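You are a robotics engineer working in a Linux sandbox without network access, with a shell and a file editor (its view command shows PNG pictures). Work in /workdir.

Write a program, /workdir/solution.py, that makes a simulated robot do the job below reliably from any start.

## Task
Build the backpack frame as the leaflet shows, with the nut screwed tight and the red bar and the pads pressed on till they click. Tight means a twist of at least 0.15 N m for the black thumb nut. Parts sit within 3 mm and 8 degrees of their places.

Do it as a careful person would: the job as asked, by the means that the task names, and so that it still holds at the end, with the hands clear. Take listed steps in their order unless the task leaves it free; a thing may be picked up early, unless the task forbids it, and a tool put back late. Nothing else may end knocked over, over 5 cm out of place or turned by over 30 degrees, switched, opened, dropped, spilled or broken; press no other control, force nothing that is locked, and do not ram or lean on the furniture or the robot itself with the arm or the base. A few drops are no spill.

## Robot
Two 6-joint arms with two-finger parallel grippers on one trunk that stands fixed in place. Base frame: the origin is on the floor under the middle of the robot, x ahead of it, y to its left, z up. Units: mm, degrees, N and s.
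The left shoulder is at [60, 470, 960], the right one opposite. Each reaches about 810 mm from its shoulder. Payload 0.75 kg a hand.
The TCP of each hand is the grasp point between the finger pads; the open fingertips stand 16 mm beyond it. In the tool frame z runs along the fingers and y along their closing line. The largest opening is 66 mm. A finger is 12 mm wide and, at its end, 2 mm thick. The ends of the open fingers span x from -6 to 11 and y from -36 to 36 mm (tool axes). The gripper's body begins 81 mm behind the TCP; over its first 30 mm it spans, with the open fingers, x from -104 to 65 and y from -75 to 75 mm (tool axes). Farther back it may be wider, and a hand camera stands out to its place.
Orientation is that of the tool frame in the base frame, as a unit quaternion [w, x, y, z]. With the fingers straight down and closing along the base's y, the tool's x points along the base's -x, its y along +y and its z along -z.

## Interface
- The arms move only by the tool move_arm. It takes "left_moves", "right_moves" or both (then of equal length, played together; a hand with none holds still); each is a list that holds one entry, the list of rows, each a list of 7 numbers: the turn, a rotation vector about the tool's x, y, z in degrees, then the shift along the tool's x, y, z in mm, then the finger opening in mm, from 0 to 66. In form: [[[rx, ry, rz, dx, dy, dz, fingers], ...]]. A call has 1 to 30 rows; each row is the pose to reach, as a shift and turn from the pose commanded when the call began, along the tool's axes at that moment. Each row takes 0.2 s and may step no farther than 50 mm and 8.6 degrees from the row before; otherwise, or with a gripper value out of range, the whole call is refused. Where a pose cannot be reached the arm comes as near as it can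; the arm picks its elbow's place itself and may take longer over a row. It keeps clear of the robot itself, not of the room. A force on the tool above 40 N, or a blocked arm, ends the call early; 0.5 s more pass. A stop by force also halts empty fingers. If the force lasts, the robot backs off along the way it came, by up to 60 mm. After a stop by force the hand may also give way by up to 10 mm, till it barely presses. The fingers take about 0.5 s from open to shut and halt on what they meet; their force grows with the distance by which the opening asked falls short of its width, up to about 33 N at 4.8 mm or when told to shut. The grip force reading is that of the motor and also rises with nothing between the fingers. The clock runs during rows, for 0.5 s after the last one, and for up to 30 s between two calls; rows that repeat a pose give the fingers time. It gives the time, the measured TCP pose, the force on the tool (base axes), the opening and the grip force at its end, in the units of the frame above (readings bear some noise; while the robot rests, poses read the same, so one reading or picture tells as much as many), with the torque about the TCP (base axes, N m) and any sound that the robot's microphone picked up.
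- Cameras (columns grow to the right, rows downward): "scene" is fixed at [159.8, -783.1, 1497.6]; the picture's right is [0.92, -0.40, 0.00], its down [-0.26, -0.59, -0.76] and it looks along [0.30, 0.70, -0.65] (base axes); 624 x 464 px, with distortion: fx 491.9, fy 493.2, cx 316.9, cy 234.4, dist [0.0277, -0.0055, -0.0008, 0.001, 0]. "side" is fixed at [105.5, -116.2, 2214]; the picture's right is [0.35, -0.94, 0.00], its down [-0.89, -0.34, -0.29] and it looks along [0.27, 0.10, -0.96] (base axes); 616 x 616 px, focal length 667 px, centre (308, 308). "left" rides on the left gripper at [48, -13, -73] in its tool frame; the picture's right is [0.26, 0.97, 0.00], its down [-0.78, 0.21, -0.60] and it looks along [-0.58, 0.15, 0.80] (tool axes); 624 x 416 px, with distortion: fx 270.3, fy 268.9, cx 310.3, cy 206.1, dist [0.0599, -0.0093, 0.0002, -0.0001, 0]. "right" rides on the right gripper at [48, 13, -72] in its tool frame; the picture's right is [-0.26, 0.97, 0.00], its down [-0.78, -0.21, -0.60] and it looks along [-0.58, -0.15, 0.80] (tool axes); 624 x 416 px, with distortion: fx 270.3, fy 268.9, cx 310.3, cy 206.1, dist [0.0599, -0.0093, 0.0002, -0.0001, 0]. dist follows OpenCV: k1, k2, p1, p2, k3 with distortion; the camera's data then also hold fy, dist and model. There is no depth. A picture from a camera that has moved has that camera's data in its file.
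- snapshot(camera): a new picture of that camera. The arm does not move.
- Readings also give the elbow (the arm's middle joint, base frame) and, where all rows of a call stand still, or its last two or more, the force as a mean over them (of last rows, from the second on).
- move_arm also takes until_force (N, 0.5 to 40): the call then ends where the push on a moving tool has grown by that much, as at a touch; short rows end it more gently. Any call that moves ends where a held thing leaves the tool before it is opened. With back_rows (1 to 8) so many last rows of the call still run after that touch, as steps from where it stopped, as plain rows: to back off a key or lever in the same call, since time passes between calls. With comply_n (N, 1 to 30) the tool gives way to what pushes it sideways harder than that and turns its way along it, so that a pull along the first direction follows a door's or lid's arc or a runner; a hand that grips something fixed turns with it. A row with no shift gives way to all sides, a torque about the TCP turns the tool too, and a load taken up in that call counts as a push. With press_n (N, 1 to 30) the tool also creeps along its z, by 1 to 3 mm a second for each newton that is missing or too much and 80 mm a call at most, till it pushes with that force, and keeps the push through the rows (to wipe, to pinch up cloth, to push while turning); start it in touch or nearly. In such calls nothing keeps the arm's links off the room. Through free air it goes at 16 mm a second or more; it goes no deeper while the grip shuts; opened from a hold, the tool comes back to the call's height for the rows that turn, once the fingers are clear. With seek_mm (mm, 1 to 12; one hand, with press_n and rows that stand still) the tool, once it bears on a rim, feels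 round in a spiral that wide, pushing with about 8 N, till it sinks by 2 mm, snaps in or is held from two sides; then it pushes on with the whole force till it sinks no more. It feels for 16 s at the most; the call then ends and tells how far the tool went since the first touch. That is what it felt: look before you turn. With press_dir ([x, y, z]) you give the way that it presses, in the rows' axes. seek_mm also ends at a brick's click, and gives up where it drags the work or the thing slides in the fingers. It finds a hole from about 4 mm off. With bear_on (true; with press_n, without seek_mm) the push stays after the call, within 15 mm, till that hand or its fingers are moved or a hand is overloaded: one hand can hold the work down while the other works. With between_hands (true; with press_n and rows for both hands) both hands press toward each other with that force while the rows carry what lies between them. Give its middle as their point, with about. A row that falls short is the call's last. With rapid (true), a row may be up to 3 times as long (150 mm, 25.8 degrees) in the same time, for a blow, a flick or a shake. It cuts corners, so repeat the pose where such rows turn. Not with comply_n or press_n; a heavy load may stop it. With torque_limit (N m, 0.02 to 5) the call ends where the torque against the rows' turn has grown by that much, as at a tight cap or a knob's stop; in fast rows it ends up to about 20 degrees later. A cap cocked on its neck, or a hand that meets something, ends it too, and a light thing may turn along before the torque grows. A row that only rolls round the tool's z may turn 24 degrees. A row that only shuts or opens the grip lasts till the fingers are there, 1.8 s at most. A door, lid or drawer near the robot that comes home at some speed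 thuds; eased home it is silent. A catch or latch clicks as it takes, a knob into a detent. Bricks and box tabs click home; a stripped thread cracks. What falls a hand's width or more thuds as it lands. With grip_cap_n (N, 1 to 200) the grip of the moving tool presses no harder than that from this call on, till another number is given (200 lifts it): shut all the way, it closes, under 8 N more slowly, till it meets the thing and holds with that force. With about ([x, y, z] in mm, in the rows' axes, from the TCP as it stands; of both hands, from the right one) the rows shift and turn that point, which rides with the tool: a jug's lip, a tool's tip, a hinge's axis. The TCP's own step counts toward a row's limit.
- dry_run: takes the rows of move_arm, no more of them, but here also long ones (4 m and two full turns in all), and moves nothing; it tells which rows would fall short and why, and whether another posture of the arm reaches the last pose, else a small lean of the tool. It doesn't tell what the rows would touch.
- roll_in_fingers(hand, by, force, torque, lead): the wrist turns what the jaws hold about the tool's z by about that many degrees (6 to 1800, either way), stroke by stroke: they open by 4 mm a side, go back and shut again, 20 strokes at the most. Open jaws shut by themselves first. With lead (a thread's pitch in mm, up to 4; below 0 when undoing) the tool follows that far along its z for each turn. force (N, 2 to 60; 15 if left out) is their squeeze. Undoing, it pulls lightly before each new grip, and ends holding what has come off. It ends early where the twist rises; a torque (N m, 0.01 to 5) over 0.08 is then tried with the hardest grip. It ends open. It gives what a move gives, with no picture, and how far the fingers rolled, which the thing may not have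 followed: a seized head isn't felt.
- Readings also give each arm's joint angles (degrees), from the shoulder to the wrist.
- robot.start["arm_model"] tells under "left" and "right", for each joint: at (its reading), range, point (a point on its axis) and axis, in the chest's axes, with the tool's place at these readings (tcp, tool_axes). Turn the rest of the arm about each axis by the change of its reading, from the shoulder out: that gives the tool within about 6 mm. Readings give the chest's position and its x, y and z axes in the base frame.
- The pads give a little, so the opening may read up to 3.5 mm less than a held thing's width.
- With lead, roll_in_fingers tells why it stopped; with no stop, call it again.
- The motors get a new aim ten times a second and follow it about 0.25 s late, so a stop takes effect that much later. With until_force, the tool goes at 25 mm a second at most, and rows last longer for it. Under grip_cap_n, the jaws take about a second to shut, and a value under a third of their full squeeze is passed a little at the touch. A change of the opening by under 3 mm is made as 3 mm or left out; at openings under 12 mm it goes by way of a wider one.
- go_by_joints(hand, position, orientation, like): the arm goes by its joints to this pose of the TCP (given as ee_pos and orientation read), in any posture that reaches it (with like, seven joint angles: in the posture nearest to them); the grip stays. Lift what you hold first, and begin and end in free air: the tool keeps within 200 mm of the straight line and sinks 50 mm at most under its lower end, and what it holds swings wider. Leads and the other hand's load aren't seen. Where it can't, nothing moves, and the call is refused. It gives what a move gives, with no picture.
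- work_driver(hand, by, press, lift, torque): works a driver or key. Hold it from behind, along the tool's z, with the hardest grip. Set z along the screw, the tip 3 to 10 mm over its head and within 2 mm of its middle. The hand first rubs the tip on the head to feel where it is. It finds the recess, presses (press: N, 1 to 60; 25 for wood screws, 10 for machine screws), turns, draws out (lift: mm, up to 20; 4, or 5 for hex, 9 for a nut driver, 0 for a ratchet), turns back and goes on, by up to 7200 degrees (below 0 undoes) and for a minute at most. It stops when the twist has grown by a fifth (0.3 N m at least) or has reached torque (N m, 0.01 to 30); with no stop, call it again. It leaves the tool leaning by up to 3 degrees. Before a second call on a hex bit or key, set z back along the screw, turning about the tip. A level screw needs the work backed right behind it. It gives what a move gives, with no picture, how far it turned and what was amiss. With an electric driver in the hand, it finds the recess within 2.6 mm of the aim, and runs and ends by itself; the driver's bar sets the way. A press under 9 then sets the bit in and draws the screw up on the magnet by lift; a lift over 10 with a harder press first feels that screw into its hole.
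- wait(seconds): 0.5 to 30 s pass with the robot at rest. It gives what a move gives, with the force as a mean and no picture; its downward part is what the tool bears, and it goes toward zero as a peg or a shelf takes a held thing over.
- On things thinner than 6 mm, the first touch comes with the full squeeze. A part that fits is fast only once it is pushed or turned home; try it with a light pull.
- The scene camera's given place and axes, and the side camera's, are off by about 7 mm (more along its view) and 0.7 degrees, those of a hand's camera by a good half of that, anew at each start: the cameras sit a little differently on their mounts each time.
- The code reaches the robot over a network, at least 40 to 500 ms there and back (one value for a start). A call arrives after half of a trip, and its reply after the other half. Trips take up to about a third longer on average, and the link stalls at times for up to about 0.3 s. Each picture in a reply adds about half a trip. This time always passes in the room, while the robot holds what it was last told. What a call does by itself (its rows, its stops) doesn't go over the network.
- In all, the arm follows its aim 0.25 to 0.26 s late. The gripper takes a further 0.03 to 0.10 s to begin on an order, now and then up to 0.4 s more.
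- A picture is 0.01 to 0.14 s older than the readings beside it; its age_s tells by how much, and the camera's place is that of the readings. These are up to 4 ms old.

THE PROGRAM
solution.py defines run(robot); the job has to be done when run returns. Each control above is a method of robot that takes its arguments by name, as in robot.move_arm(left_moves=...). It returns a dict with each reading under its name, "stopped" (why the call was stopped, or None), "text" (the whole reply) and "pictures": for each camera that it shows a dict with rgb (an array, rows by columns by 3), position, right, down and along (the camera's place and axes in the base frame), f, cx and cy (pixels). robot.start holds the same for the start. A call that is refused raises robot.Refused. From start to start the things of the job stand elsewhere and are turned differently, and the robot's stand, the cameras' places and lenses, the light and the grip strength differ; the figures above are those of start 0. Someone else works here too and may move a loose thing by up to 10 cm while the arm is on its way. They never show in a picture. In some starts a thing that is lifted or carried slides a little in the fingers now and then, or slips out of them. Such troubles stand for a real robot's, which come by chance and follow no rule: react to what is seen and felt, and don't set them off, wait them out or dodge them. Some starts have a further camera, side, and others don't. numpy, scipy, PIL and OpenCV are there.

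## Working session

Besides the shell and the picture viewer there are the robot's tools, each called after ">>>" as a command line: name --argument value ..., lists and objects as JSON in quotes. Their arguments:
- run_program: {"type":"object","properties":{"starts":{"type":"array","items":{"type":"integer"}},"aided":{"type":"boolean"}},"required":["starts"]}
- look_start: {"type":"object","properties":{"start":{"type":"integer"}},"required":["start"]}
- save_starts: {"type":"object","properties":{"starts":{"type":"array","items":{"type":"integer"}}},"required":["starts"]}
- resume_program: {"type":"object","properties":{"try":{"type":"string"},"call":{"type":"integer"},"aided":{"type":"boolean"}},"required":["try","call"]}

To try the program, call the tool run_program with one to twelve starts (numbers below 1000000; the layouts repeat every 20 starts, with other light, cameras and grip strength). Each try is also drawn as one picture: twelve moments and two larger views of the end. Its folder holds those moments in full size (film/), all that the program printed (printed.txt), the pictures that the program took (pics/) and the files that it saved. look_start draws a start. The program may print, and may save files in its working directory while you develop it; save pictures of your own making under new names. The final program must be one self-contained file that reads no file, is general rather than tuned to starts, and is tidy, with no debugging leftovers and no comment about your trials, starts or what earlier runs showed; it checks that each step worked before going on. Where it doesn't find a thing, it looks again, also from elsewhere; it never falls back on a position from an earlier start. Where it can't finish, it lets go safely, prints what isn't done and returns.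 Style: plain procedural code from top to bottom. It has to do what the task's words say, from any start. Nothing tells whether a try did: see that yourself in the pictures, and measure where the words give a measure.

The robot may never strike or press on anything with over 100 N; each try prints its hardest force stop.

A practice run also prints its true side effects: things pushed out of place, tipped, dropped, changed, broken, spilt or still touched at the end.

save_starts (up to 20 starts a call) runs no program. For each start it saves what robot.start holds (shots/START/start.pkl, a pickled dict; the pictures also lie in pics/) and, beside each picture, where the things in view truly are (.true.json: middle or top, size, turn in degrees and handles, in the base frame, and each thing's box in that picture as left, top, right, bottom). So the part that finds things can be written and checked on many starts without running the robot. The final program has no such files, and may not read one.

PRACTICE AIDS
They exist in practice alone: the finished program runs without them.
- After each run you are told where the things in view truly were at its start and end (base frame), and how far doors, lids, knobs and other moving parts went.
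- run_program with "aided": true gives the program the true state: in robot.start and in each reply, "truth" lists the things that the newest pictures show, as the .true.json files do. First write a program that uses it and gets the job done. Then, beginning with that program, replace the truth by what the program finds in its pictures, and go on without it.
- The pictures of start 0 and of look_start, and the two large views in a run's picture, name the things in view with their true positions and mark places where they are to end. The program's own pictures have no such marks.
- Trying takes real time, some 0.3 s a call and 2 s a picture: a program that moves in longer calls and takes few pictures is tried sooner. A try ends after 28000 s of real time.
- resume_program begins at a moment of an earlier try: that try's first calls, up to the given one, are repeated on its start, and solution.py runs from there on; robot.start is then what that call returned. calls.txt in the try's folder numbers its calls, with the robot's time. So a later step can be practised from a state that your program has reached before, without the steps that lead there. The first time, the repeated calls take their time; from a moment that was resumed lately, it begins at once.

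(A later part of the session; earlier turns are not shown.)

```bash
cd /workdir && ls && wc -l src/*.py && ls runs | tail -30 && free -m && nproc
```

```text
M.pkl
__pycache__
an.sh
ba.py
cal_fing.py
cal_kin.py
cal_sheet.py
dev.py
dev_start.py
exp.py
exp0.py
explore_lib.py
fakeplan.py
fitparts.py
kin.pkl
kin.py
ll.py
mk.sh
models0.py
montage.py
none.py
pics
plan1.py
pr.sh
runs
sheetT.pkl
sheetT2.pkl
shots
solution.py
src
src_old
start0
sub.py
t.py
v
vis0.py
x004.pkl
xlib.py
  104 src/10_geometry.py
  239 src/20_arms.py
  114 src/30_shapes.py
  183 src/40_vision.py
  123 src/45_maps.py
  167 src/50_looking.py
  149 src/60_survey.py
   89 src/65_planning.py
  206 src/70_grasping.py
  372 src/80_steps.py
   85 src/90_run.py
 1831 total
016_start18
017_start18
018_start18
019_start18
020_start18
021_start18
022_start0
023_start14
023_start18
023_start4
024_start1
024_start11
024_start13
024_start17
024_start18
024_start4
024_start6
024_start7
025_start20
025_start22
025_start23
025_start25
025_start28
025_start29
025_start30
025_start32
025_start34
025_start35
025_start36
025_start39
               total        used        free      shared  buff/cache   available
Mem:            3984         336        3477          13         393        3648
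Swap:              0           0           0
2
```

```bash
cd /workdir && cat src/00*.py src/10_geometry.py src/20_arms.py src/30_shapes.py 2>/dev/null
```

```text
"""Builds the backpack frame: two stays, the red bar, the hip plate, the nut and three pads.

The hand cameras find every part by fitting its outline.  The frame sheet doubles as the
target on which both arms are calibrated, and it is slid to wherever the arm at work reaches it.
Units are mm, degrees and N; poses are 4 x 4 matrices.
"""
import cv2
import numpy as np
from scipy.sparse import coo_matrix, csgraph
from scipy.spatial import ConvexHull
from scipy.spatial.transform import Rotation

UP = np.array([0.0, 0.0, 1.0])
FINGERS_DOWN = np.diag([-1.0, 1.0, -1.0])
HANDS = ("left", "right")


class Trouble(Exception):
    """The job cannot be finished."""


class Mishap(Exception):
    """A step went wrong and is worth another try."""


class Awkward(Mishap):
    """A part has to be laid down and taken anew."""


# ---------------------------------------------------------------- poses

def turn(v):
    return cv2.Rodrigues(np.radians(np.asarray(v, float)))[0]


def turn_of(R):
    return Rotation.from_matrix(R).as_rotvec(degrees=True)


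def pose(p=(0, 0, 0), R=None):
    T = np.eye(4)
    T[:3, 3] = p
    if R is not None:
        T[:3, :3] = R
    return T


def flat(x, y, z, yaw):
    return pose((x, y, z), turn((0, 0, yaw)))


def inv(T):
    return pose(-T[:3, :3].T @ T[:3, 3], T[:3, :3].T)


def apply(T, P):
    return np.asarray(P, float) @ T[:3, :3].T + T[:3, 3]


def twist(x):
    return pose(x[:3], turn(x[3:]))


def untwist(T):
    return np.r_[T[:3, 3], turn_of(T[:3, :3])]


def raised(T, height):
    return pose(height * UP) @ T


def wrap(angle, period=360):
    return (angle + period / 2) % period - period / 2


def heading(v):
    return np.degrees(np.arctan2(v[1], v[0]))


def yaw_of(T):
    return heading(T[:3, 0])


def tilt_of(T):
    return np.degrees(np.arccos(np.clip(T[2, 2], -1, 1)))


def levelled(T):
    return flat(*T[:3, 3], yaw_of(T))


def hand_pose(p, yaw, lean=0.0, toward=None):
    """Fingers down at p, the camera looking toward yaw, the fingers swung out by lean."""
    a = np.radians(yaw if toward is None else toward)
    return pose(p, turn(lean * np.array([np.sin(a), -np.cos(a), 0])) @ turn((0, 0, yaw)) @ FINGERS_DOWN)


def lean_and_yaw(T):
    """A hand's orientation as a level rotation vector after a turn about the vertical."""
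    axis = np.cross(-UP, T[:3, 2])
    size = np.linalg.norm(axis)
    lean = axis / max(size, 1e-9) * np.degrees(np.arctan2(size, -T[2, 2]))
    return lean, heading((turn(-lean) @ T[:3, :3] @ FINGERS_DOWN)[:, 0])


# ---------------------------------------------------------------- the arms' model

UPPER_ARM, FOREARM, HAND_LENGTH = 305.9, 300.0, 200.0
SHOULDER_END = 80.3      # the upper arm's farthest swing from the vertical
JOINT_GIVE = np.array([0.145, 0.145, 0.14, 0.6, 0.6, 0.6])     # degrees per N m
ARM = {}                 # per hand: what was commanded, what is read, the camera's mount, the load
WORLD = {}               # the calibration and where the things are

# The calibration vector holds, for each arm, the joints' offsets and sag, the shift and tilt of
# its foot and the error of its camera's mount; then the sheet's x, y, z and yaw.
ARM_SPREAD = np.r_[1.5, 1, 1, 2.5, 2, 2.5, 0, .05, .12, .5, .5, 0, 4, 3, 2, .3, .4, 0, .3, .3, .3, .25, .25, .2]
SHEET_AT = slice(48, 52)


def arm_slice(hand):
    return slice(0, 24) if hand == "left" else slice(24, 48)


def links(hand, q):
    """Points and axes of the six joints, and the tool's pose, for the joint angles q."""
    shoulder = ARM[hand]["shoulder"]
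    waist = turn((0, 0, q[0]))
    elbow = shoulder + UPPER_ARM * (waist @ turn((0, q[1], 0)))[:, 2]
    forearm = waist @ turn((0, q[1] + q[2], 0))
    wrist = elbow + FOREARM * forearm[:, 2]
    rolled = forearm @ turn((0, 0, q[3]))
    R = rolled @ turn((0, q[4], 0)) @ turn((0, 0, q[5]))
    points = np.array([shoulder, shoulder, elbow, wrist, wrist, wrist])
    axes = np.array([UP, waist[:, 1], waist[:, 1], forearm[:, 2], rolled[:, 1], R[:, 2]])
    return points, axes, pose(wrist + HAND_LENGTH * R[:, 2], R)


def forward(hand, q):
    return links(hand, q)[2]


def joints(hand, T):
    """Joint angles for a tool pose; out of reach, those of the stretched arm."""
    w = T[:3, 3] - HAND_LENGTH * T[:3, 2] - ARM[hand]["shoulder"]
    c = np.clip((w @ w - UPPER_ARM ** 2 - FOREARM ** 2) / (2 * UPPER_ARM * FOREARM), -1, 1)
    bend = np.degrees(np.arccos(c))
    swing = heading((w[2], np.hypot(w[0], w[1]))) - heading((UPPER_ARM + FOREARM * c, FOREARM * np.sqrt(1 - c * c)))
    M = (turn((0, 0, heading(w))) @ turn((0, swing + bend, 0))).T @ T[:3, :3]
    return np.array([heading(w), swing, bend, heading(M[:, 2]), np.degrees(np.arccos(np.clip(M[2, 2], -1, 1))),
                     heading((-M[2, 0], M[2, 1]))])


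def weight_torques(hand, q):
    points, axes, T = links(hand, q)
    masses = (((points[1] + points[2]) / 2, 0.8), ((points[2] + points[3]) / 2, 0.8), (apply(T, (-5, 0, -130)), 0.9))
    moments = np.array([[(c[1] * m, -c[0] * m, m) for c, m in masses[first:]] + [(0, 0, 0)] * first
                        for first in (0, 0, 1, 2, 2, 2)]).sum(1)
    about = moments[:, :2] - moments[:, 2:] * np.c_[points[:, 1], -points[:, 0]]
    return -0.00981 * (about * axes[:, :2]).sum(1)


def true_pose(hand, q, calibration=None):
    """Where the tool truly is when its joints read q."""
    c = (WORLD["x"] if calibration is None else calibration)[arm_slice(hand)]
    foot = pose(ARM[hand]["shoulder"])
    return foot @ twist(c[12:18]) @ inv(foot) @ forward(hand, q + c[:6] + c[6:12] * weight_torques(hand, q))


def joints_for(hand, T):
    """What the joints read when the tool truly is at T."""
    c = WORLD["x"][arm_slice(hand)]
    foot = pose(ARM[hand]["shoulder"])
    q = joints(hand, foot @ inv(twist(c[12:18])) @ inv(foot) @ T) - c[:6]
    q -= c[6:12] * weight_torques(hand, q)
    q[5] = wrap(q[5])
    return q


def mount(hand, calibration=None):
    c = (WORLD["x"] if calibration is None else calibration)[arm_slice(hand)]
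    return twist(c[18:]) @ ARM[hand]["mount"]


def tool(hand):
    return true_pose(hand, ARM[hand]["read"])


def sheet_pose(calibration=None):
    return flat(*(WORLD["x"] if calibration is None else calibration)[SHEET_AT])


def slack(hand, T):
    """Degrees that the tightest joint has to spare at T; below zero the pose is not to be used."""
    q = joints_for(hand, T)
    return min(SHOULDER_END - 2 - q[1], (q[2] - 14) / 2, (150 - q[2]) / 2, (q[4] - 15) / 2, (120 - q[4]) / 2,
               (168 - abs(q[5])) / 2, (110 - abs(q[3])) / 2)


# ---------------------------------------------------------------- moving

def quaternion_pose(p, q):
    return pose(p, Rotation.from_quat([q[1], q[2], q[3], q[0]]).as_matrix())


def note(reply):
    """Keeps a reply's readings."""
    for hand in HANDS:
        arm = ARM[hand]
        arm["read"] = joints(hand, quaternion_pose(reply[hand + "_ee_pos"], reply[hand + "_orientation"]))
        arm["width"] = reply[hand + "_gripper_width"]
        arm["torque"] = np.array(reply[hand + "_wrist_torque"])
    WORLD["heard"] += str(reply.get("heard") or "")


def trail(hand, q, way):
    """How far joints that came from the direction way (+1 or -1) rest from their command."""
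    load = weight_torques(hand, q)
    sag = np.array([0, 0.14, 0.13, 0.6, 0, 0]) * load
    return sag - way * np.array([0.14, 0.03 + 0.1 * abs(load[1]), 0.42, 0.18, 0.25, 0.2])


def send(robot, hand, commands, opening=None, rest=1):
    """Runs the arm through joint commands."""
    arm = ARM[hand]
    if opening is not None:
        arm["opening"] = float(opening)
    commands = [within_limits(q) for q in list(commands) + [commands[-1]] * rest]
    for first in range(0, len(commands), 30):
        part = commands[first:first + 30]
        start = inv(forward(hand, arm["command"]))
        steps = [untwist(start @ forward(hand, q)) for q in part]
        rows = [[*map(float, s[3:]), *map(float, s[:3]), arm["opening"]] for s in steps]
        reply = robot.move_arm(**{hand + "_moves": [rows]})
        note(reply)
        arm.update(command=part[-1], lost=bool(reply["stopped"]) or "out of reach" in reply["text"])
        if arm["holds"] and arm["width"] < arm["holds"]["gripped"] - 4:
            raise Mishap(f"the {arm['holds']['name']} slipped out of the fingers")
        if arm["lost"]:
            raise Mishap(f"the {hand} arm stopped short")


def anchor(robot, hand):
    """After a stop, gives the arm an absolute command where it stands, so that its command is known again."""
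    arm = ARM[hand]
    if not arm["lost"]:
        return
    q = within_limits(arm["read"] - trail(hand, arm["read"], np.zeros(6)))
    T = forward(hand, q)
    x, y, z, w = Rotation.from_matrix(T[:3, :3]).as_quat()
    try:
        note(robot.go_by_joints(hand=hand, position=T[:3, 3].tolist(), orientation=[w, x, y, z]))
    except robot.Refused:
        q = arm["read"]
    arm.update(command=q, way=np.zeros(6), lost=False)


def within_limits(q):
    return np.clip(q, (-170, -80, 7, -170, 3, -173), (170, SHOULDER_END, 165, 170, 124, 173))


def path(hand, goal, step):
    """Joint angles on the way to the true pose goal: the wrist goes straight, the yaw the way the joint allows."""
    start, q0, q1 = tool(hand), ARM[hand]["read"], joints_for(hand, goal)
    (lean0, yaw0), (lean1, yaw1) = lean_and_yaw(start), lean_and_yaw(goal)
    expected = (q1[0] - q0[0]) - (q1[5] - q0[5])
    spin = expected + wrap(yaw1 - yaw0 - expected)
    wrist0, wrist1 = (T[:3, 3] - HAND_LENGTH * T[:3, 2] for T in (start, goal))
    span = max(np.linalg.norm(goal[:3, 3] - start[:3, 3]), np.linalg.norm(wrist1 - wrist0))
    count = int(max(span / step, (abs(spin) + np.linalg.norm(lean1 - lean0)) / min(6, step / 2))) + 1
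    out = []
    for t in np.arange(1, count + 1) / count:
        R = turn(lean0 + t * (lean1 - lean0)) @ turn((0, 0, yaw0 + t * spin)) @ FINGERS_DOWN
        p = wrist0 + t * (wrist1 - wrist0) + HAND_LENGTH * R[:, 2]
        p[2] = start[2, 3] + t * (goal[2, 3] - start[2, 3])
        out.append(joints_for(hand, pose(p, R)))
    return out


def follow(robot, hand, angles, opening=None):
    """Leads the joints through these readings, with each joint's sag and friction allowed for."""
    arm = ARM[hand]
    begin, way = arm["read"], arm["way"]
    extra = (begin - arm["command"] - trail(hand, begin, way)) * np.abs(way)
    extreme, commands = begin, []
    for q in angles:
        going = np.abs(q - extreme) > 0.06
        way = np.where(going, np.sign(q - extreme), way)
        extreme = np.where(going, q, extreme)
        kept = np.clip(extra, -0.8, 0.8) * np.clip(1.2 - np.abs(q - begin) / 12, 0, 1) * (way == arm["way"])
        commands.append(q - trail(hand, q, way) - kept)
    arm["way"] = way
    send(robot, hand, commands, opening)


def move(robot, hand, goal, step=25.0, opening=None):
    anchor(robot, hand)
    follow(robot, hand, path(hand, goal, step), opening)


def miss_of(hand, goal, point=(0, 0, 0), onward=-UP):
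    """How far a point of the tool is from where it should be, across and along onward, and the turn in degrees."""
    now = tool(hand)
    d = apply(now, point) - apply(goal, point)
    return np.linalg.norm(np.cross(d, onward)), d @ onward, np.linalg.norm(turn_of(now[:3, :3] @ goal[:3, :3].T))


def settle(robot, hand, goal, side=0.8, point=(0, 0, 0), onward=-UP, opening=None):
    """Runs up to a near goal again and again, every joint from the side it will go on from, till it is met."""
    arm = ARM[hand]
    anchor(robot, hand)
    q, back = joints_for(hand, goal), joints_for(hand, pose(-7 * onward) @ goal)
    if np.abs(back - arm["read"]).max() > 4:
        move(robot, hand, pose(-7 * onward) @ goal, 8, opening)
    way = np.where(q >= back, 1.0, -1.0)
    back -= way * np.array([0.2, 0.2, 0.3, 0.4, 0.4, 0.4])
    behind = trail(hand, q, way)
    for stroke in range(8):
        send(robot, hand, [back - trail(hand, q, -way)] * 2 + list(np.linspace(back, q, 4) - behind), opening)
        arm["way"] = way
        across, along, angle = miss_of(hand, goal, point, onward)
        if across < side + 0.08 * stroke and abs(along) < 1.2 and angle < 0.8:
            return
        behind += (arm["read"] - q) * (0.8 if stroke == 0 else 0.35)


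def go_on(robot, hand, start, goal, step=3.0):
    """Carries a settled command on from start to goal; as no joint turns back, the tool keeps its line."""
    change = joints_for(hand, goal) - joints_for(hand, start)
    count = int(np.linalg.norm((goal - start)[:3, 3]) / step) + 1
    send(robot, hand, ARM[hand]["command"] + np.outer(np.arange(1, count + 1) / count, change))


def bearing_down(hand, force):
    """What to add to the joint commands so that the soft arm presses straight down with this force."""
    points, axes, T = links(hand, ARM[hand]["read"])
    return JOINT_GIVE * (np.cross(axes, T[:3, 3] - points) @ (-force * UP)) / 1000


def set_fingers(robot, hand, opening):
    anchor(robot, hand)
    send(robot, hand, [ARM[hand]["command"]], opening)
    return ARM[hand]["width"]

# ---------------------------------------------------------------- shapes

def ring(a, b, r, z, at=(0, 0)):
    """Corners of a rounded a x b rectangle at height z."""
    arc = np.radians(np.linspace(0, 90, 7)) if r > 0 else np.zeros(1)
    corners = [np.c_[sx * (a / 2 - r) + r * np.cos(arc + k * np.pi / 2), sy * (b / 2 - r) + r * np.sin(arc + k * np.pi / 2)]
               for k, (sx, sy) in enumerate(((1, 1), (-1, 1), (-1, -1), (1, -1)))]
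    return np.c_[np.vstack(corners) + at, np.full(4 * len(arc), z)]


def disc(d, z, at=(0, 0), n=24):
    w = np.arange(n) * 2 * np.pi / n
    return np.c_[at[0] + d / 2 * np.cos(w), at[1] + d / 2 * np.sin(w), np.full(n, z)]


def solid(look, *rings, unseen=None):
    """A convex piece; look names the contrast at its outline, unseen picks edges that show none."""
    V = np.vstack(rings)
    hull = ConvexHull(V)
    faces = hull.equations[:, :3]
    pairs = [(np.delete(tri, k), faces[[i, j]]) for i, (tri, beside) in enumerate(zip(hull.simplices, hull.neighbors))
             for k, j in enumerate(beside) if j > i and faces[i] @ faces[j] < 0.99999]
    ends, normals = np.array([p[0] for p in pairs]), np.array([p[1] for p in pairs])
    keep = ~unseen(V[ends]) if unseen else np.ones(len(ends), bool)
    return dict(look=look, V=V, ends=ends[keep], normals=normals[keep], planes=np.unique(hull.equations.round(5), axis=0))


def box(look, a, b, low, high, at=(0, 0), r=0, unseen=None):
    return solid(look, ring(a, b, r, low, at), ring(a, b, r, high, at), unseen=unseen)


def mark(look, V):
    """A flat figure on a top face."""
    V = np.asarray(V, float)
    ends = np.c_[np.arange(len(V)), np.roll(np.arange(len(V)), -1)]
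    ends = ends[np.linalg.norm(V[ends[:, 1]] - V[ends[:, 0]], axis=1) > 1e-6]
    out = np.cross(V[ends[:, 1]] - V[ends[:, 0]], UP)
    return dict(look=look, V=V, ends=ends, out=out / np.linalg.norm(out, axis=1, keepdims=True))


def sheet_shape():
    """Origin in the middle of the top face, x toward the pegs."""
    def sill(E):
        return (np.abs(E[:, :, 2]).max(1) < 0.01) & (np.abs(E[:, 0, 0] - E[:, 1, 0]) < 0.01)

    shape = [mark("light", ring(300, 180, 22, 0)), box("dark", 7.6, 29.9, 0, 6.9, (-18, 0)),
             solid("dark", disc(32, 0, (-82, 0)), disc(32, 13.1, (-82, 0))),
             solid(None, disc(17, 13, (-82, 0), 8), disc(9, 28, (-82, 0), 8))]
    for s in (-1, 1):
        peg = (122, 28 * s)
        shape += [box("dark", 28.9, 19.3, 0, 15, (-126.6, 62 * s), unseen=sill),
                  box("dark", 21.8, 19.3, 0, 15, (11, 62 * s), unseen=sill), box("dark", 29.9, 7.6, 0, 6.9, (62, 27 * s)),
                  solid("dark", disc(6.9, 0, peg, 12), disc(6.9, 9.6, peg, 12), disc(4.8, 11, peg, 12))]
    return shape


def finger(opening, side, back):
    """Corners of one finger from its tip to the tool's z = back."""
    tip = np.array([[-1.67, 0, 15.7], [8.28, 0, 15.7], [8.28, 1.78, 15.7], [-1.67, 1.78, 15.7]])
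    far = np.array([[-14.21, 3.42, -20], [15.52, 3.42, -20], [15.52, 17.19, -20], [-14.21, 17.19, -20]])
    return (np.vstack([tip, tip + (15.7 - back) / 35.7 * (far - tip)]) + (0, opening / 2, 0)) * (1, side, 1)


def knuckle(opening, side):
    a = np.radians(np.arange(-30, 121, 15))
    x, z = np.r_[13.5 + 15 * np.cos(a), 22.5, -15, -15], np.r_[-52.5 + 15 * np.sin(a), -75, -75, -52.5]
    return np.vstack([np.c_[x, np.full(len(x), side * (opening / 2 + y)), z] for y in (14, 26)])


def stay_shape():
    rings = [disc(d, x, (0, 5), 16)[:, [2, 0, 1]] for d, x in ((6.8, -125), (9.55, -121.8), (9.55, 121.8), (6.8, 125))]
    return [solid("copper", *rings)]


def bar_shape():
    """The arrow points along -y."""
    top = np.vstack([ring(155.8, 33.9, 0, 16)[:2], ring(155.8, 33.9, 4.5, 16)[14:]])
    return [mark("red", top), mark("white", [(0, -10.6, 16), (15.9, 9.9, 16), (-15.9, 9.9, 16)]), box(None, 154, 32, 0, 15.9)]


def plate_shape():
    slots = [mark("hole", ring(6.25, 26, 0, 5, (x, 0))) for x in (-66, 66)]
    return [box("teal", 169.3, 47.5, 0, 5, r=18), mark("hole", ring(15.3, 15.3, 0, 5))] + slots


def nut_shape():
    return [solid("black", disc(25.1, 0.3), disc(25.1, 10.7), disc(23, 11.7)), mark("dark", disc(8.5, 11.7, n=12))]


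def pad_shape(a, b, height, r, edge):
    levels = ((1.9, 0), (0, 2.8), (0, height - edge), (0.3 * edge, height - 0.3 * edge), (edge, height))
    return [solid("foam", *[ring(a - 2 * inset, b - 2 * inset, r - inset, z) for inset, z in levels])]


# Each kind of part has its origin in the middle of its underside and x along its length.
# lies: the usual height of the underside; tips: how far above the underside the fingertips take it.
KINDS = {
    "stay": dict(shape=stay_shape(), size=(250, 10, 10), corner=0, colour="copper", count=2, hand="right", lies=756, tips=1.5),
    "bar": dict(shape=bar_shape(), size=(156, 34, 16), corner=2, colour="red", count=1, hand="left", lies=747, tips=5),
    "plate": dict(shape=plate_shape(), size=(170, 48, 5), corner=18, colour="teal", count=1, hand="left", lies=755, tips=-3),
    "lumbar pad": dict(shape=pad_shape(73.8, 46.0, 21.6, 10.0, 3.4), size=(74, 46, 22), corner=10, colour="dark", count=1,
                       hand="left", lies=747, tips=6),
    "shoulder pad": dict(shape=pad_shape(65.3, 31.3, 17.4, 9.5, 2.3), size=(66, 32, 18), corner=10, colour="dark", count=2,
                         hand="left", lies=747, tips=5),
    "nut": dict(shape=nut_shape(), size=(25, 25, 12), corner=12.5, colour="dark", count=1, hand="left", lies=746, tips=3.5),
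}
# The turn of a round part about its own axis cannot be seen.
UNSEEN_TURN = {"stay": 3, "nut": 5}
# The bar may lie either way round, and the nut may lean steeply on the edge of its board.
POSTURES = {"bar": [(0, 0, 0, 0, 0, yaw) for yaw in (0, 180)],
            "nut": [(-y / 9, x / 9, 0, x, y, 0) for x, y in ((0, 0), (28, 0), (-28, 0), (0, 28), (0, -28))]}
SHEET = dict(shape=sheet_shape(), size=(300, 180, 3), corner=22, colour="sheet", lies=740)
```

```bash
cd /workdir && cat src/40_vision.py src/45_maps.py
```

```text
# ---------------------------------------------------------------- fitting outlines in pictures

# Mixes of red, green and blue that are higher inside a piece than around it.
CONTRAST = dict(dark=[(-.33, -.33, -.33)], light=[(1, 0, 0)], white=[(0, 1, 0)], red=[(1, -1.3, 0)], teal=[(-1.1, 0, 1)],
                hole=[(1, -.5, -.5), (0, -.5, -.5)], copper=[(1, 0, -1.4)], foam=[(0, -.6, .3), (1.6, -2.4, .8), (-1.1, 0, 1.1)],
                black=[(0, -1, 0), (1, -1, 0), (-.7, 0, .7)])
CONTRAST["near foam"] = CONTRAST["foam"] + [(-.6, -.6, -.6), (.6, .6, .6)]     # close up, the fuzzy rim may be the lighter side


def project(view, P):
    x, y = P[..., 0] / P[..., 2], P[..., 1] / P[..., 2]
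    k1, k2, p1, p2, k3 = view["dist"]
    r = np.minimum(x * x + y * y, 3.0)
    g = 1 + r * (k1 + r * (k2 + r * k3))
    return np.stack([view["f"] * (x * g + 2 * p1 * x * y + p2 * (r + 2 * x * x)) + view["cx"],
                     view["fy"] * (y * g + p1 * (r + 2 * y * y) + 2 * p2 * x * y) + view["cy"]], -1)


def in_sight(view, C):
    """Pixels of the camera-frame points C, and which of them are in the picture and clear of the fingers."""
    uv = project(view, np.maximum(C, (-np.inf, -np.inf, 1)))
    height, width = view["hidden"].shape
    u, v = np.clip(uv[..., 0] + 0.5, 0, width - 1).astype(int), np.clip(uv[..., 1] + 0.5, 0, height - 1).astype(int)
    return uv, (C[..., 2] > 20) & ~view["hidden"][v, u], (v, u)


def hidden_by_fingers(view, camera_on_tool, opening):
    mask = np.zeros(view["rgb"].shape[:2], np.uint8)
    t = np.linspace(0, 1, 12)[:, None, None, None]
    for V in [finger(opening, s, -72) for s in (-1, 1)] + [knuckle(opening, s) for s in (-1, 1)]:
        C = apply(inv(camera_on_tool), (V[:, None] * t + V[None] * (1 - t)).reshape(-1, 3))
        cv2.fillConvexPoly(mask, cv2.convexHull(project(view, C[C[:, 2] > 3]).round().astype(np.int32)), 1)
    return cv2.dilate(mask, cv2.getStructuringElement(cv2.MORPH_ELLIPSE, (9, 9))) > 0


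def view_of(picture, gains=(1, 1, 1)):
    view = dict(picture, dist=np.array(picture.get("dist", np.zeros(5)), float), fy=picture.get("fy", picture["f"]))
    axes = np.array([picture["right"], picture["down"], picture["along"]]).T
    view["told"] = pose(picture["position"], Rotation.from_matrix(axes).as_matrix())
    colour = picture["rgb"].astype(np.float32) * np.float32(gains)
    view["colour"] = colour / np.float32(np.percentile(colour[::4, ::4].mean(2), 90))
    view["hidden"] = np.pad(np.zeros(np.subtract(colour.shape[:2], 8), bool), 4, constant_values=True)
    return view


def entry(piece, eye, P):
    """Where the rays from eye to P (at 1) enter a convex piece; inf where they miss it."""
    a = piece["planes"][:, :3] @ eye + piece["planes"][:, 3]
    b = (P - eye) @ piece["planes"][:, :3].T
    t = -a / np.where(b == 0, 1e-12, b)
    first, last = np.where(b < 0, t, 0).max(1), np.where(b >= 0, t, np.inf).min(1)
    return np.where(first < last, first, np.inf)


def outline(view, shape, T, others=(), gap=5.0):
    """Samples of the visible outline of a shape at T; others are (shape, pose) that may hide it. Camera frame."""
    eye, rows = inv(T)[:3, 3], []
    for k, piece in enumerate(shape):
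        E = piece["V"][piece["ends"]]
        if "planes" in piece:
            facing = ((eye - E[:, 0])[:, None] * piece["normals"]).sum(2)
            edges, out = np.flatnonzero(facing[:, 0] * facing[:, 1] < 0), piece["normals"].sum(1)
        else:
            edges, out = np.flatnonzero(eye[2] > E[:, 0, 2]), piece["out"]
        if piece["look"] is None or not len(edges):
            continue
        E, C = E[edges], apply(T, E[edges])
        z = np.maximum(C[..., 2], 25)
        length = np.minimum(np.linalg.norm(C[:, 0, :2] / z[:, :1] - C[:, 1, :2] / z[:, 1:], axis=1) * view["f"], 900)
        n = np.maximum(np.round(length / gap), 1).astype(int)
        i = np.repeat(np.arange(len(E)), n)
        t = (np.arange(len(i)) - (np.cumsum(n) - n)[i] + 0.5) / n[i]
        t = t * z[i, 0] / (t * z[i, 0] + (1 - t) * z[i, 1])
        d = E[i, 1] - E[i, 0]
        rows.append(np.c_[E[i, 0] + t[:, None] * d, d, out[edges][i], np.minimum(length / n / gap, 1)[i], np.full(len(i), k), edges[i], t])
    S = np.vstack(rows)
    S = S[in_sight(view, apply(T, S[:, :3]))[1]]
    P, d, owner = S[:, :3], S[:, 3:6] / np.linalg.norm(S[:, 3:6], axis=1, keepdims=True), S[:, 10].astype(int)
    C, looks = apply(T, P), np.array([str(piece["look"]) for piece in shape])[owner]
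    aside = np.cross(d, P - eye)
    aside *= np.sign((aside * S[:, 6:9]).sum(1, keepdims=True)) / (np.linalg.norm(aside, axis=1, keepdims=True) + 1e-9)
    aside *= C[:, 2:] * 2.5 / view["f"]
    clear = np.ones(len(S), bool)
    for k, piece in enumerate(shape):
        if "planes" in piece:
            t = entry(piece, eye, P + aside)
            clear &= (owner == k) | ~((t < 0.98) | np.isfinite(t) & (looks == piece["look"]))
    for other, where in others:
        X = inv(where) @ T
        for piece in other:
            if "planes" in piece:
                t = entry(piece, apply(X, eye), apply(X, np.vstack([P + aside, P - aside]))).reshape(2, -1).min(0)
                clear &= ~((t < 1) | np.isfinite(t) & (looks == piece["look"]))
    uv = project(view, C)
    normal = (project(view, apply(T, P + 0.1 * d)) - uv)[:, ::-1] * (1, -1)
    normal /= np.linalg.norm(normal, axis=1, keepdims=True) + 1e-12
    normal *= np.sign((normal * (project(view, apply(T, P + aside)) - uv)).sum(1, keepdims=True))
    return dict(P=P[clear], uv=uv[clear], normal=normal[clear], weight=S[clear, 9], look=looks[clear], owner=owner[clear], edge=S[clear, 11].astype(int), t=S[clear, 12])


def slopes(view, o, reach):
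    """The fall of contrast along each sample's normal, in half pixels up to reach either way."""
    s = np.arange(-reach - 2, reach + 2.01, 0.5)
    along = o["normal"][:, ::-1] * (-1, 1)
    uv = o["uv"][:, None] + s[:, None] * o["normal"][:, None]
    colour = sum(cv2.remap(view["colour"], np.float32(uv + k * along[:, None]), None, cv2.INTER_LINEAR,
                           borderMode=cv2.BORDER_REPLICATE) for k in (-1, 0, 1))
    fall = (colour[:, :-4] + colour[:, 1:-3] - colour[:, 3:-1] - colour[:, 4:]) / 6
    g = np.zeros(fall.shape[:2], np.float32)
    for look in set(o["look"]):
        g[o["look"] == look] = (fall[o["look"] == look] @ np.transpose(CONTRAST[look])).max(2)
    return s[2:-2], g


def find_edges(view, o, reach):
    """Each sample's distance to the nearest good edge, in pixels, and how clear that edge is."""
    s, g = slopes(view, o, reach)
    peak = np.zeros_like(g)
    peak[:, 1:-1] = np.where((g[:, 1:-1] >= g[:, :-2]) & (g[:, 1:-1] > g[:, 2:]), g[:, 1:-1], 0)
    k = np.clip(np.argmax(np.sqrt(np.maximum(peak, 0)) * np.exp(-0.5 * (s / reach) ** 2), 1), 1, len(s) - 2)
    i = np.arange(len(k))
    a, b, c = g[i, k - 1], g[i, k], g[i, k + 1]
    return s[k] + 0.25 * np.clip((a - c) / np.minimum(a - 2 * b + c, -1e-9), -1, 1), np.clip((peak[i, k] - 0.02) / 0.06, 0, 1)


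def jacobian(view, o, T, x):
    """Pixels along the normals per unit of the twist x, for a shape at T @ twist(x)."""
    base = project(view, apply(T @ twist(x), o["P"]))
    return np.array([((project(view, apply(T @ twist(x + d), o["P"])) - base) * o["normal"]).sum(1)
                     for d in 0.01 * np.eye(6)]).T / 0.01


def rough_twists(view, shape, T, spread, others, keep):
    """The most promising twists, found by trying many against blurred edges."""
    o = outline(view, shape, T, others, gap=7)
    if len(o["P"]) < 8:
        return []
    J, root, rng = jacobian(view, o, T, np.zeros(6)), np.linalg.cholesky(spread), np.random.default_rng(0)
    J = J @ root
    s, g = slopes(view, o, int(np.clip(2.5 * np.linalg.norm(J, axis=1).max(), 6, 70)))
    X = rng.normal(size=(1500, 6))
    for blur, scatter in ((5, 0.35), (3, 0.15), (2, 0.07), (1, 0)):
        soft = cv2.GaussianBlur(cv2.dilate(np.clip(g, 0, 0.2), np.ones((1, 2 * blur + 1))), (0, 1), blur * 1.5)
        k = np.clip(np.round((X @ J.T - s[0]) * 2).astype(int), 0, len(s) - 1)
        best = X[np.argsort(0.001 * (X ** 2).sum(1) - soft[np.arange(len(g)), k] @ o["weight"] / o["weight"].sum())[:25]]
        X = np.repeat(best, 60, 0) + rng.normal(size=X.shape) * scatter * rng.random((len(X), 1))
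    return list(best[:keep] @ root.T)


def refine(view, shape, T, spread, others, x):
    prior = np.linalg.inv(spread)
    for reach in (8, 5, 3, 2, 2):
        o = outline(view, shape, T @ twist(x), others)
        if len(o["P"]) < 8:
            return None
        (off, clear), J, step = find_edges(view, o, reach), jacobian(view, o, T, x), np.zeros(6)
        for scale in (reach, reach / 2, reach / 3, reach / 3):
            w = clear * o["weight"] / (1 + ((off - J @ step) / scale) ** 2) ** 2 / (reach / 2) ** 2
            information = J.T @ (w[:, None] * J) + prior
            step = np.linalg.solve(information, J.T @ (w * off) - prior @ x)
        x = x + step
    met = (np.abs(off - J @ step) < 1.0) * clear * o["weight"]
    return dict(T=T @ twist(x), x=x, met=met.sum(), share=met.sum() / o["weight"].sum(), surprise=x @ prior @ x, o=o, r=off - J @ step, q=clear,
                spread=np.linalg.inv(information))


def fit(view, shape, T, spread, others=(), tries=2):
    """The shape's pose in the camera frame near T, given the covariance spread of its twist; None if out of sight."""
    starts = [np.zeros(6)] + rough_twists(view, shape, T, spread, others, tries)
    found = [f for f in (refine(view, shape, T, spread, others, x) for x in starts) if f]
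    return max(found, key=lambda f: f["met"] * f["share"] - 0.3 * f["surprise"], default=None)


def spread_of(*deviations):
    return np.diag(np.square(deviations, dtype=float))


def carried(spread, T):
    """The covariance of a twist in one frame, seen as a twist of the frame T within it."""
    A = np.array([untwist(inv(T) @ twist(d) @ T) for d in 0.001 * np.eye(6)]).T / 0.001
    return A @ spread @ A.T


# ---------------------------------------------------------------- the table seen from above

CELL, MAP_CORNER, MAP_SIZE = 2.0, np.array([200.0, -760.0]), (350, 760)
MAP_XY = np.stack(np.meshgrid(*map(np.arange, MAP_SIZE), indexing="ij"), -1) * CELL + MAP_CORNER
TABLE, BOARD = 740.0, 8.0    # the height of the mat, and the thickness of the boards on it
MAT_HUE = (-0.37, -0.18)     # log(red / green) and log(blue / green) where the sheet is grey


def hues(colour):
    light = np.log(cv2.GaussianBlur(colour, (0, 0), 0.8) + 0.01)
    return light[..., 0] - light[..., 1], light[..., 2] - light[..., 1]


def white_balance(view):
    a, b = hues(view["colour"])
    mat = (np.abs(a - MAT_HUE[0]) < 0.2) & (np.abs(b - MAT_HUE[1]) < 0.15) & (view["colour"].mean(2) > 0.25)
    if mat.sum() < 2000:
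        return np.ones(3)
    return np.exp([MAT_HUE[0] - np.median(a[mat]), 0, MAT_HUE[1] - np.median(b[mat])])


def classes(view):
    """For each colour, a picture that is 1 where it shows."""
    if "classes" not in view:
        a, b = hues(view["colour"])
        mat = (a > -0.6) & (a < -0.16) & (b > -0.35) & (b < -0.04)
        wood = (a > 0.08) & (a < 0.34) & (b > -0.46) & (b < -0.15)
        light = view["colour"].mean(2)
        ground = light[(mat | wood) & ~view["hidden"]]
        light = light / (np.percentile(ground, 65) if len(ground) > 3000 else 0.6)
        grey = np.hypot(a - 0.01, b - 0.02) < 0.15
        copper = cv2.morphologyEx(np.uint8((a > 0.1) & (a < 0.75) & (b < -0.5)), cv2.MORPH_CLOSE, np.ones((7, 7)))
        view["classes"] = dict(mat=mat, wood=wood & (light > 0.5), ground=mat | wood, sheet=grey & (light > 1.05), copper=copper, red=(a > 0.6) & (b > -0.25),
                               teal=(a < -0.6) & (b > -0.12), dark=grey & (light < 1.4) | (light < 0.33) & (np.abs(a) < 0.5) & ~mat)
    return view["classes"]


def from_above(view, colour, z):
    """The map of one colour on the level z: 1 or 0 where this view shows it, nan elsewhere."""
    if z not in view.setdefault("levels", {}):
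        view["levels"][z] = in_sight(view, apply(inv(camera(view)), np.dstack([MAP_XY, np.full(MAP_SIZE, z)])))[1:]
    seen, pixels = view["levels"][z]
    return np.where(seen, np.float32(classes(view)[colour][pixels]), np.float32("nan"))


def agreed(views, colour, levels, share, unseen):
    """The map of where more than that share of the views show a colour; unseen stands where none shows anything."""
    stack = np.array([from_above(view, colour, z) for view in views for z in levels])
    seen = np.isfinite(stack).sum(0)
    return np.where(seen > 0, np.nansum(stack, 0) > share * seen, unseen)


def footprint(kind, T, grow=0.0):
    a, b, _ = kind["size"]
    return apply(T, ring(a + 2 * grow, b + 2 * grow, max(kind["corner"] + grow, 0), 0))[:, :2]


def painted(outlines):
    """A map that is set inside the convex outlines."""
    image = np.zeros(MAP_SIZE, np.uint8)
    for points in outlines:
        cells = np.round((np.asarray(points)[:, :2] - MAP_CORNER) / CELL)[:, ::-1].astype(np.int32)
        cv2.fillConvexPoly(image, cv2.convexHull(cells), 1)
    return image > 0


def at_cells(image, xy):
    cells = np.clip(np.round((xy - MAP_CORNER) / CELL).astype(int), 0, np.subtract(MAP_SIZE, 1))
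    return image[cells[..., 0], cells[..., 1]]


def likely_places(views, kind, taken, count):
    """Flat poses at which a kind's footprint best matches its colour, away from the outlines taken."""
    a, b, height = kind["size"]
    levels = [kind["lies"] + height * share for share in ((0.3, 0.7) if height > 10 else (0.8,))]
    shown = np.float32(np.where(painted(taken), 0, agreed(views, kind["colour"], levels, 0.7, 0.3)))
    bare = np.maximum(agreed(views, "ground", levels, 0.3, 0.5), painted([] if kind is SHEET else [footprint(SHEET, sheet_pose())]))
    crowded = np.float32(np.maximum(shown, 0.7 - 0.7 * bare))
    reach = int(np.hypot(a, b) / 2 / CELL) + 8
    x, y = np.mgrid[-reach:reach + 1, -reach:reach + 1] * CELL
    best, best_yaw = np.full(MAP_SIZE, -1.0), np.zeros(MAP_SIZE)
    for yaw in np.arange(0, 180, 180 if a == b else np.clip(np.degrees(0.5 * b / a), 2, 8)):
        c, s, r = np.cos(np.radians(yaw)), np.sin(np.radians(yaw)), kind["corner"]
        out = np.hypot(np.maximum(np.abs(c * x + s * y) - a / 2 + r, 0), np.maximum(np.abs(c * y - s * x) - b / 2 + r, 0)) - r
        inside, around = out <= 0, (out > 3) & (out < 11)
        score = cv2.filter2D(shown, -1, np.float32(inside / inside.sum())) - cv2.filter2D(crowded, -1, np.float32(around / around.sum()))
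        best, best_yaw = np.maximum(score, best), np.where(score > best, yaw, best_yaw)
    best[np.linalg.norm(MAP_XY - ARM[views[0]["hand"]]["shoulder"][:2], axis=2) > 800] = -1
    places = []
    while len(places) < count and best.max() > 0.3:
        cell = np.unravel_index(best.argmax(), MAP_SIZE)
        places.append(flat(*MAP_XY[cell], kind["lies"], best_yaw[cell]))
        best[painted([footprint(kind, places[-1], min(8, 0.3 * b))])] = -1
    return places


def smoothed(image, operation, size):
    return cv2.morphologyEx(np.uint8(image), operation, cv2.getStructuringElement(cv2.MORPH_ELLIPSE, (size, size))) > 0


def patches(image, least):
    """The points of each connected patch of at least that area."""
    count, labels = cv2.connectedComponents(np.uint8(image))
    return [MAP_XY[labels == k] for k in range(1, count) if (labels == k).sum() * CELL ** 2 >= least]


def room_in(image):
    """For each cell, how far it is to the nearest set one."""
    return CELL * cv2.distanceTransform(np.uint8(~image), cv2.DIST_L2, 5)


def map_table(views):
    """Maps the mat, the boards on it, and whatever else a sliding sheet would hit."""
    green = agreed(views, "mat", [TABLE], 0.3, 0.5)
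    mat = painted([np.vstack(patches(smoothed(green == 1, cv2.MORPH_OPEN, 7), 4000))])
    wood = smoothed(agreed(views, "wood", [TABLE + BOARD], 0.5, 0), cv2.MORPH_OPEN, 5) & (room_in(~mat) > 16)
    boards = painted([cv2.boxPoints(cv2.minAreaRect(np.float32(points))) for points in patches(smoothed(wood, cv2.MORPH_CLOSE, 31), 8000)])
    movable = painted([footprint(SHEET, sheet_pose(), 12)] + [footprint(part, part["pose"], 14) for part in WORLD["parts"]])
    behind = MAP_XY[..., 0] > sheet_pose()[0, 3]
    other = smoothed(np.where(behind, green < 1, (green == 0) & (room_in(~mat) > 8)) & ~movable, cv2.MORPH_OPEN, 9)
    WORLD.update({"mat": mat, "by boards": room_in(boards) < 6, "fixed": boards | other})
```

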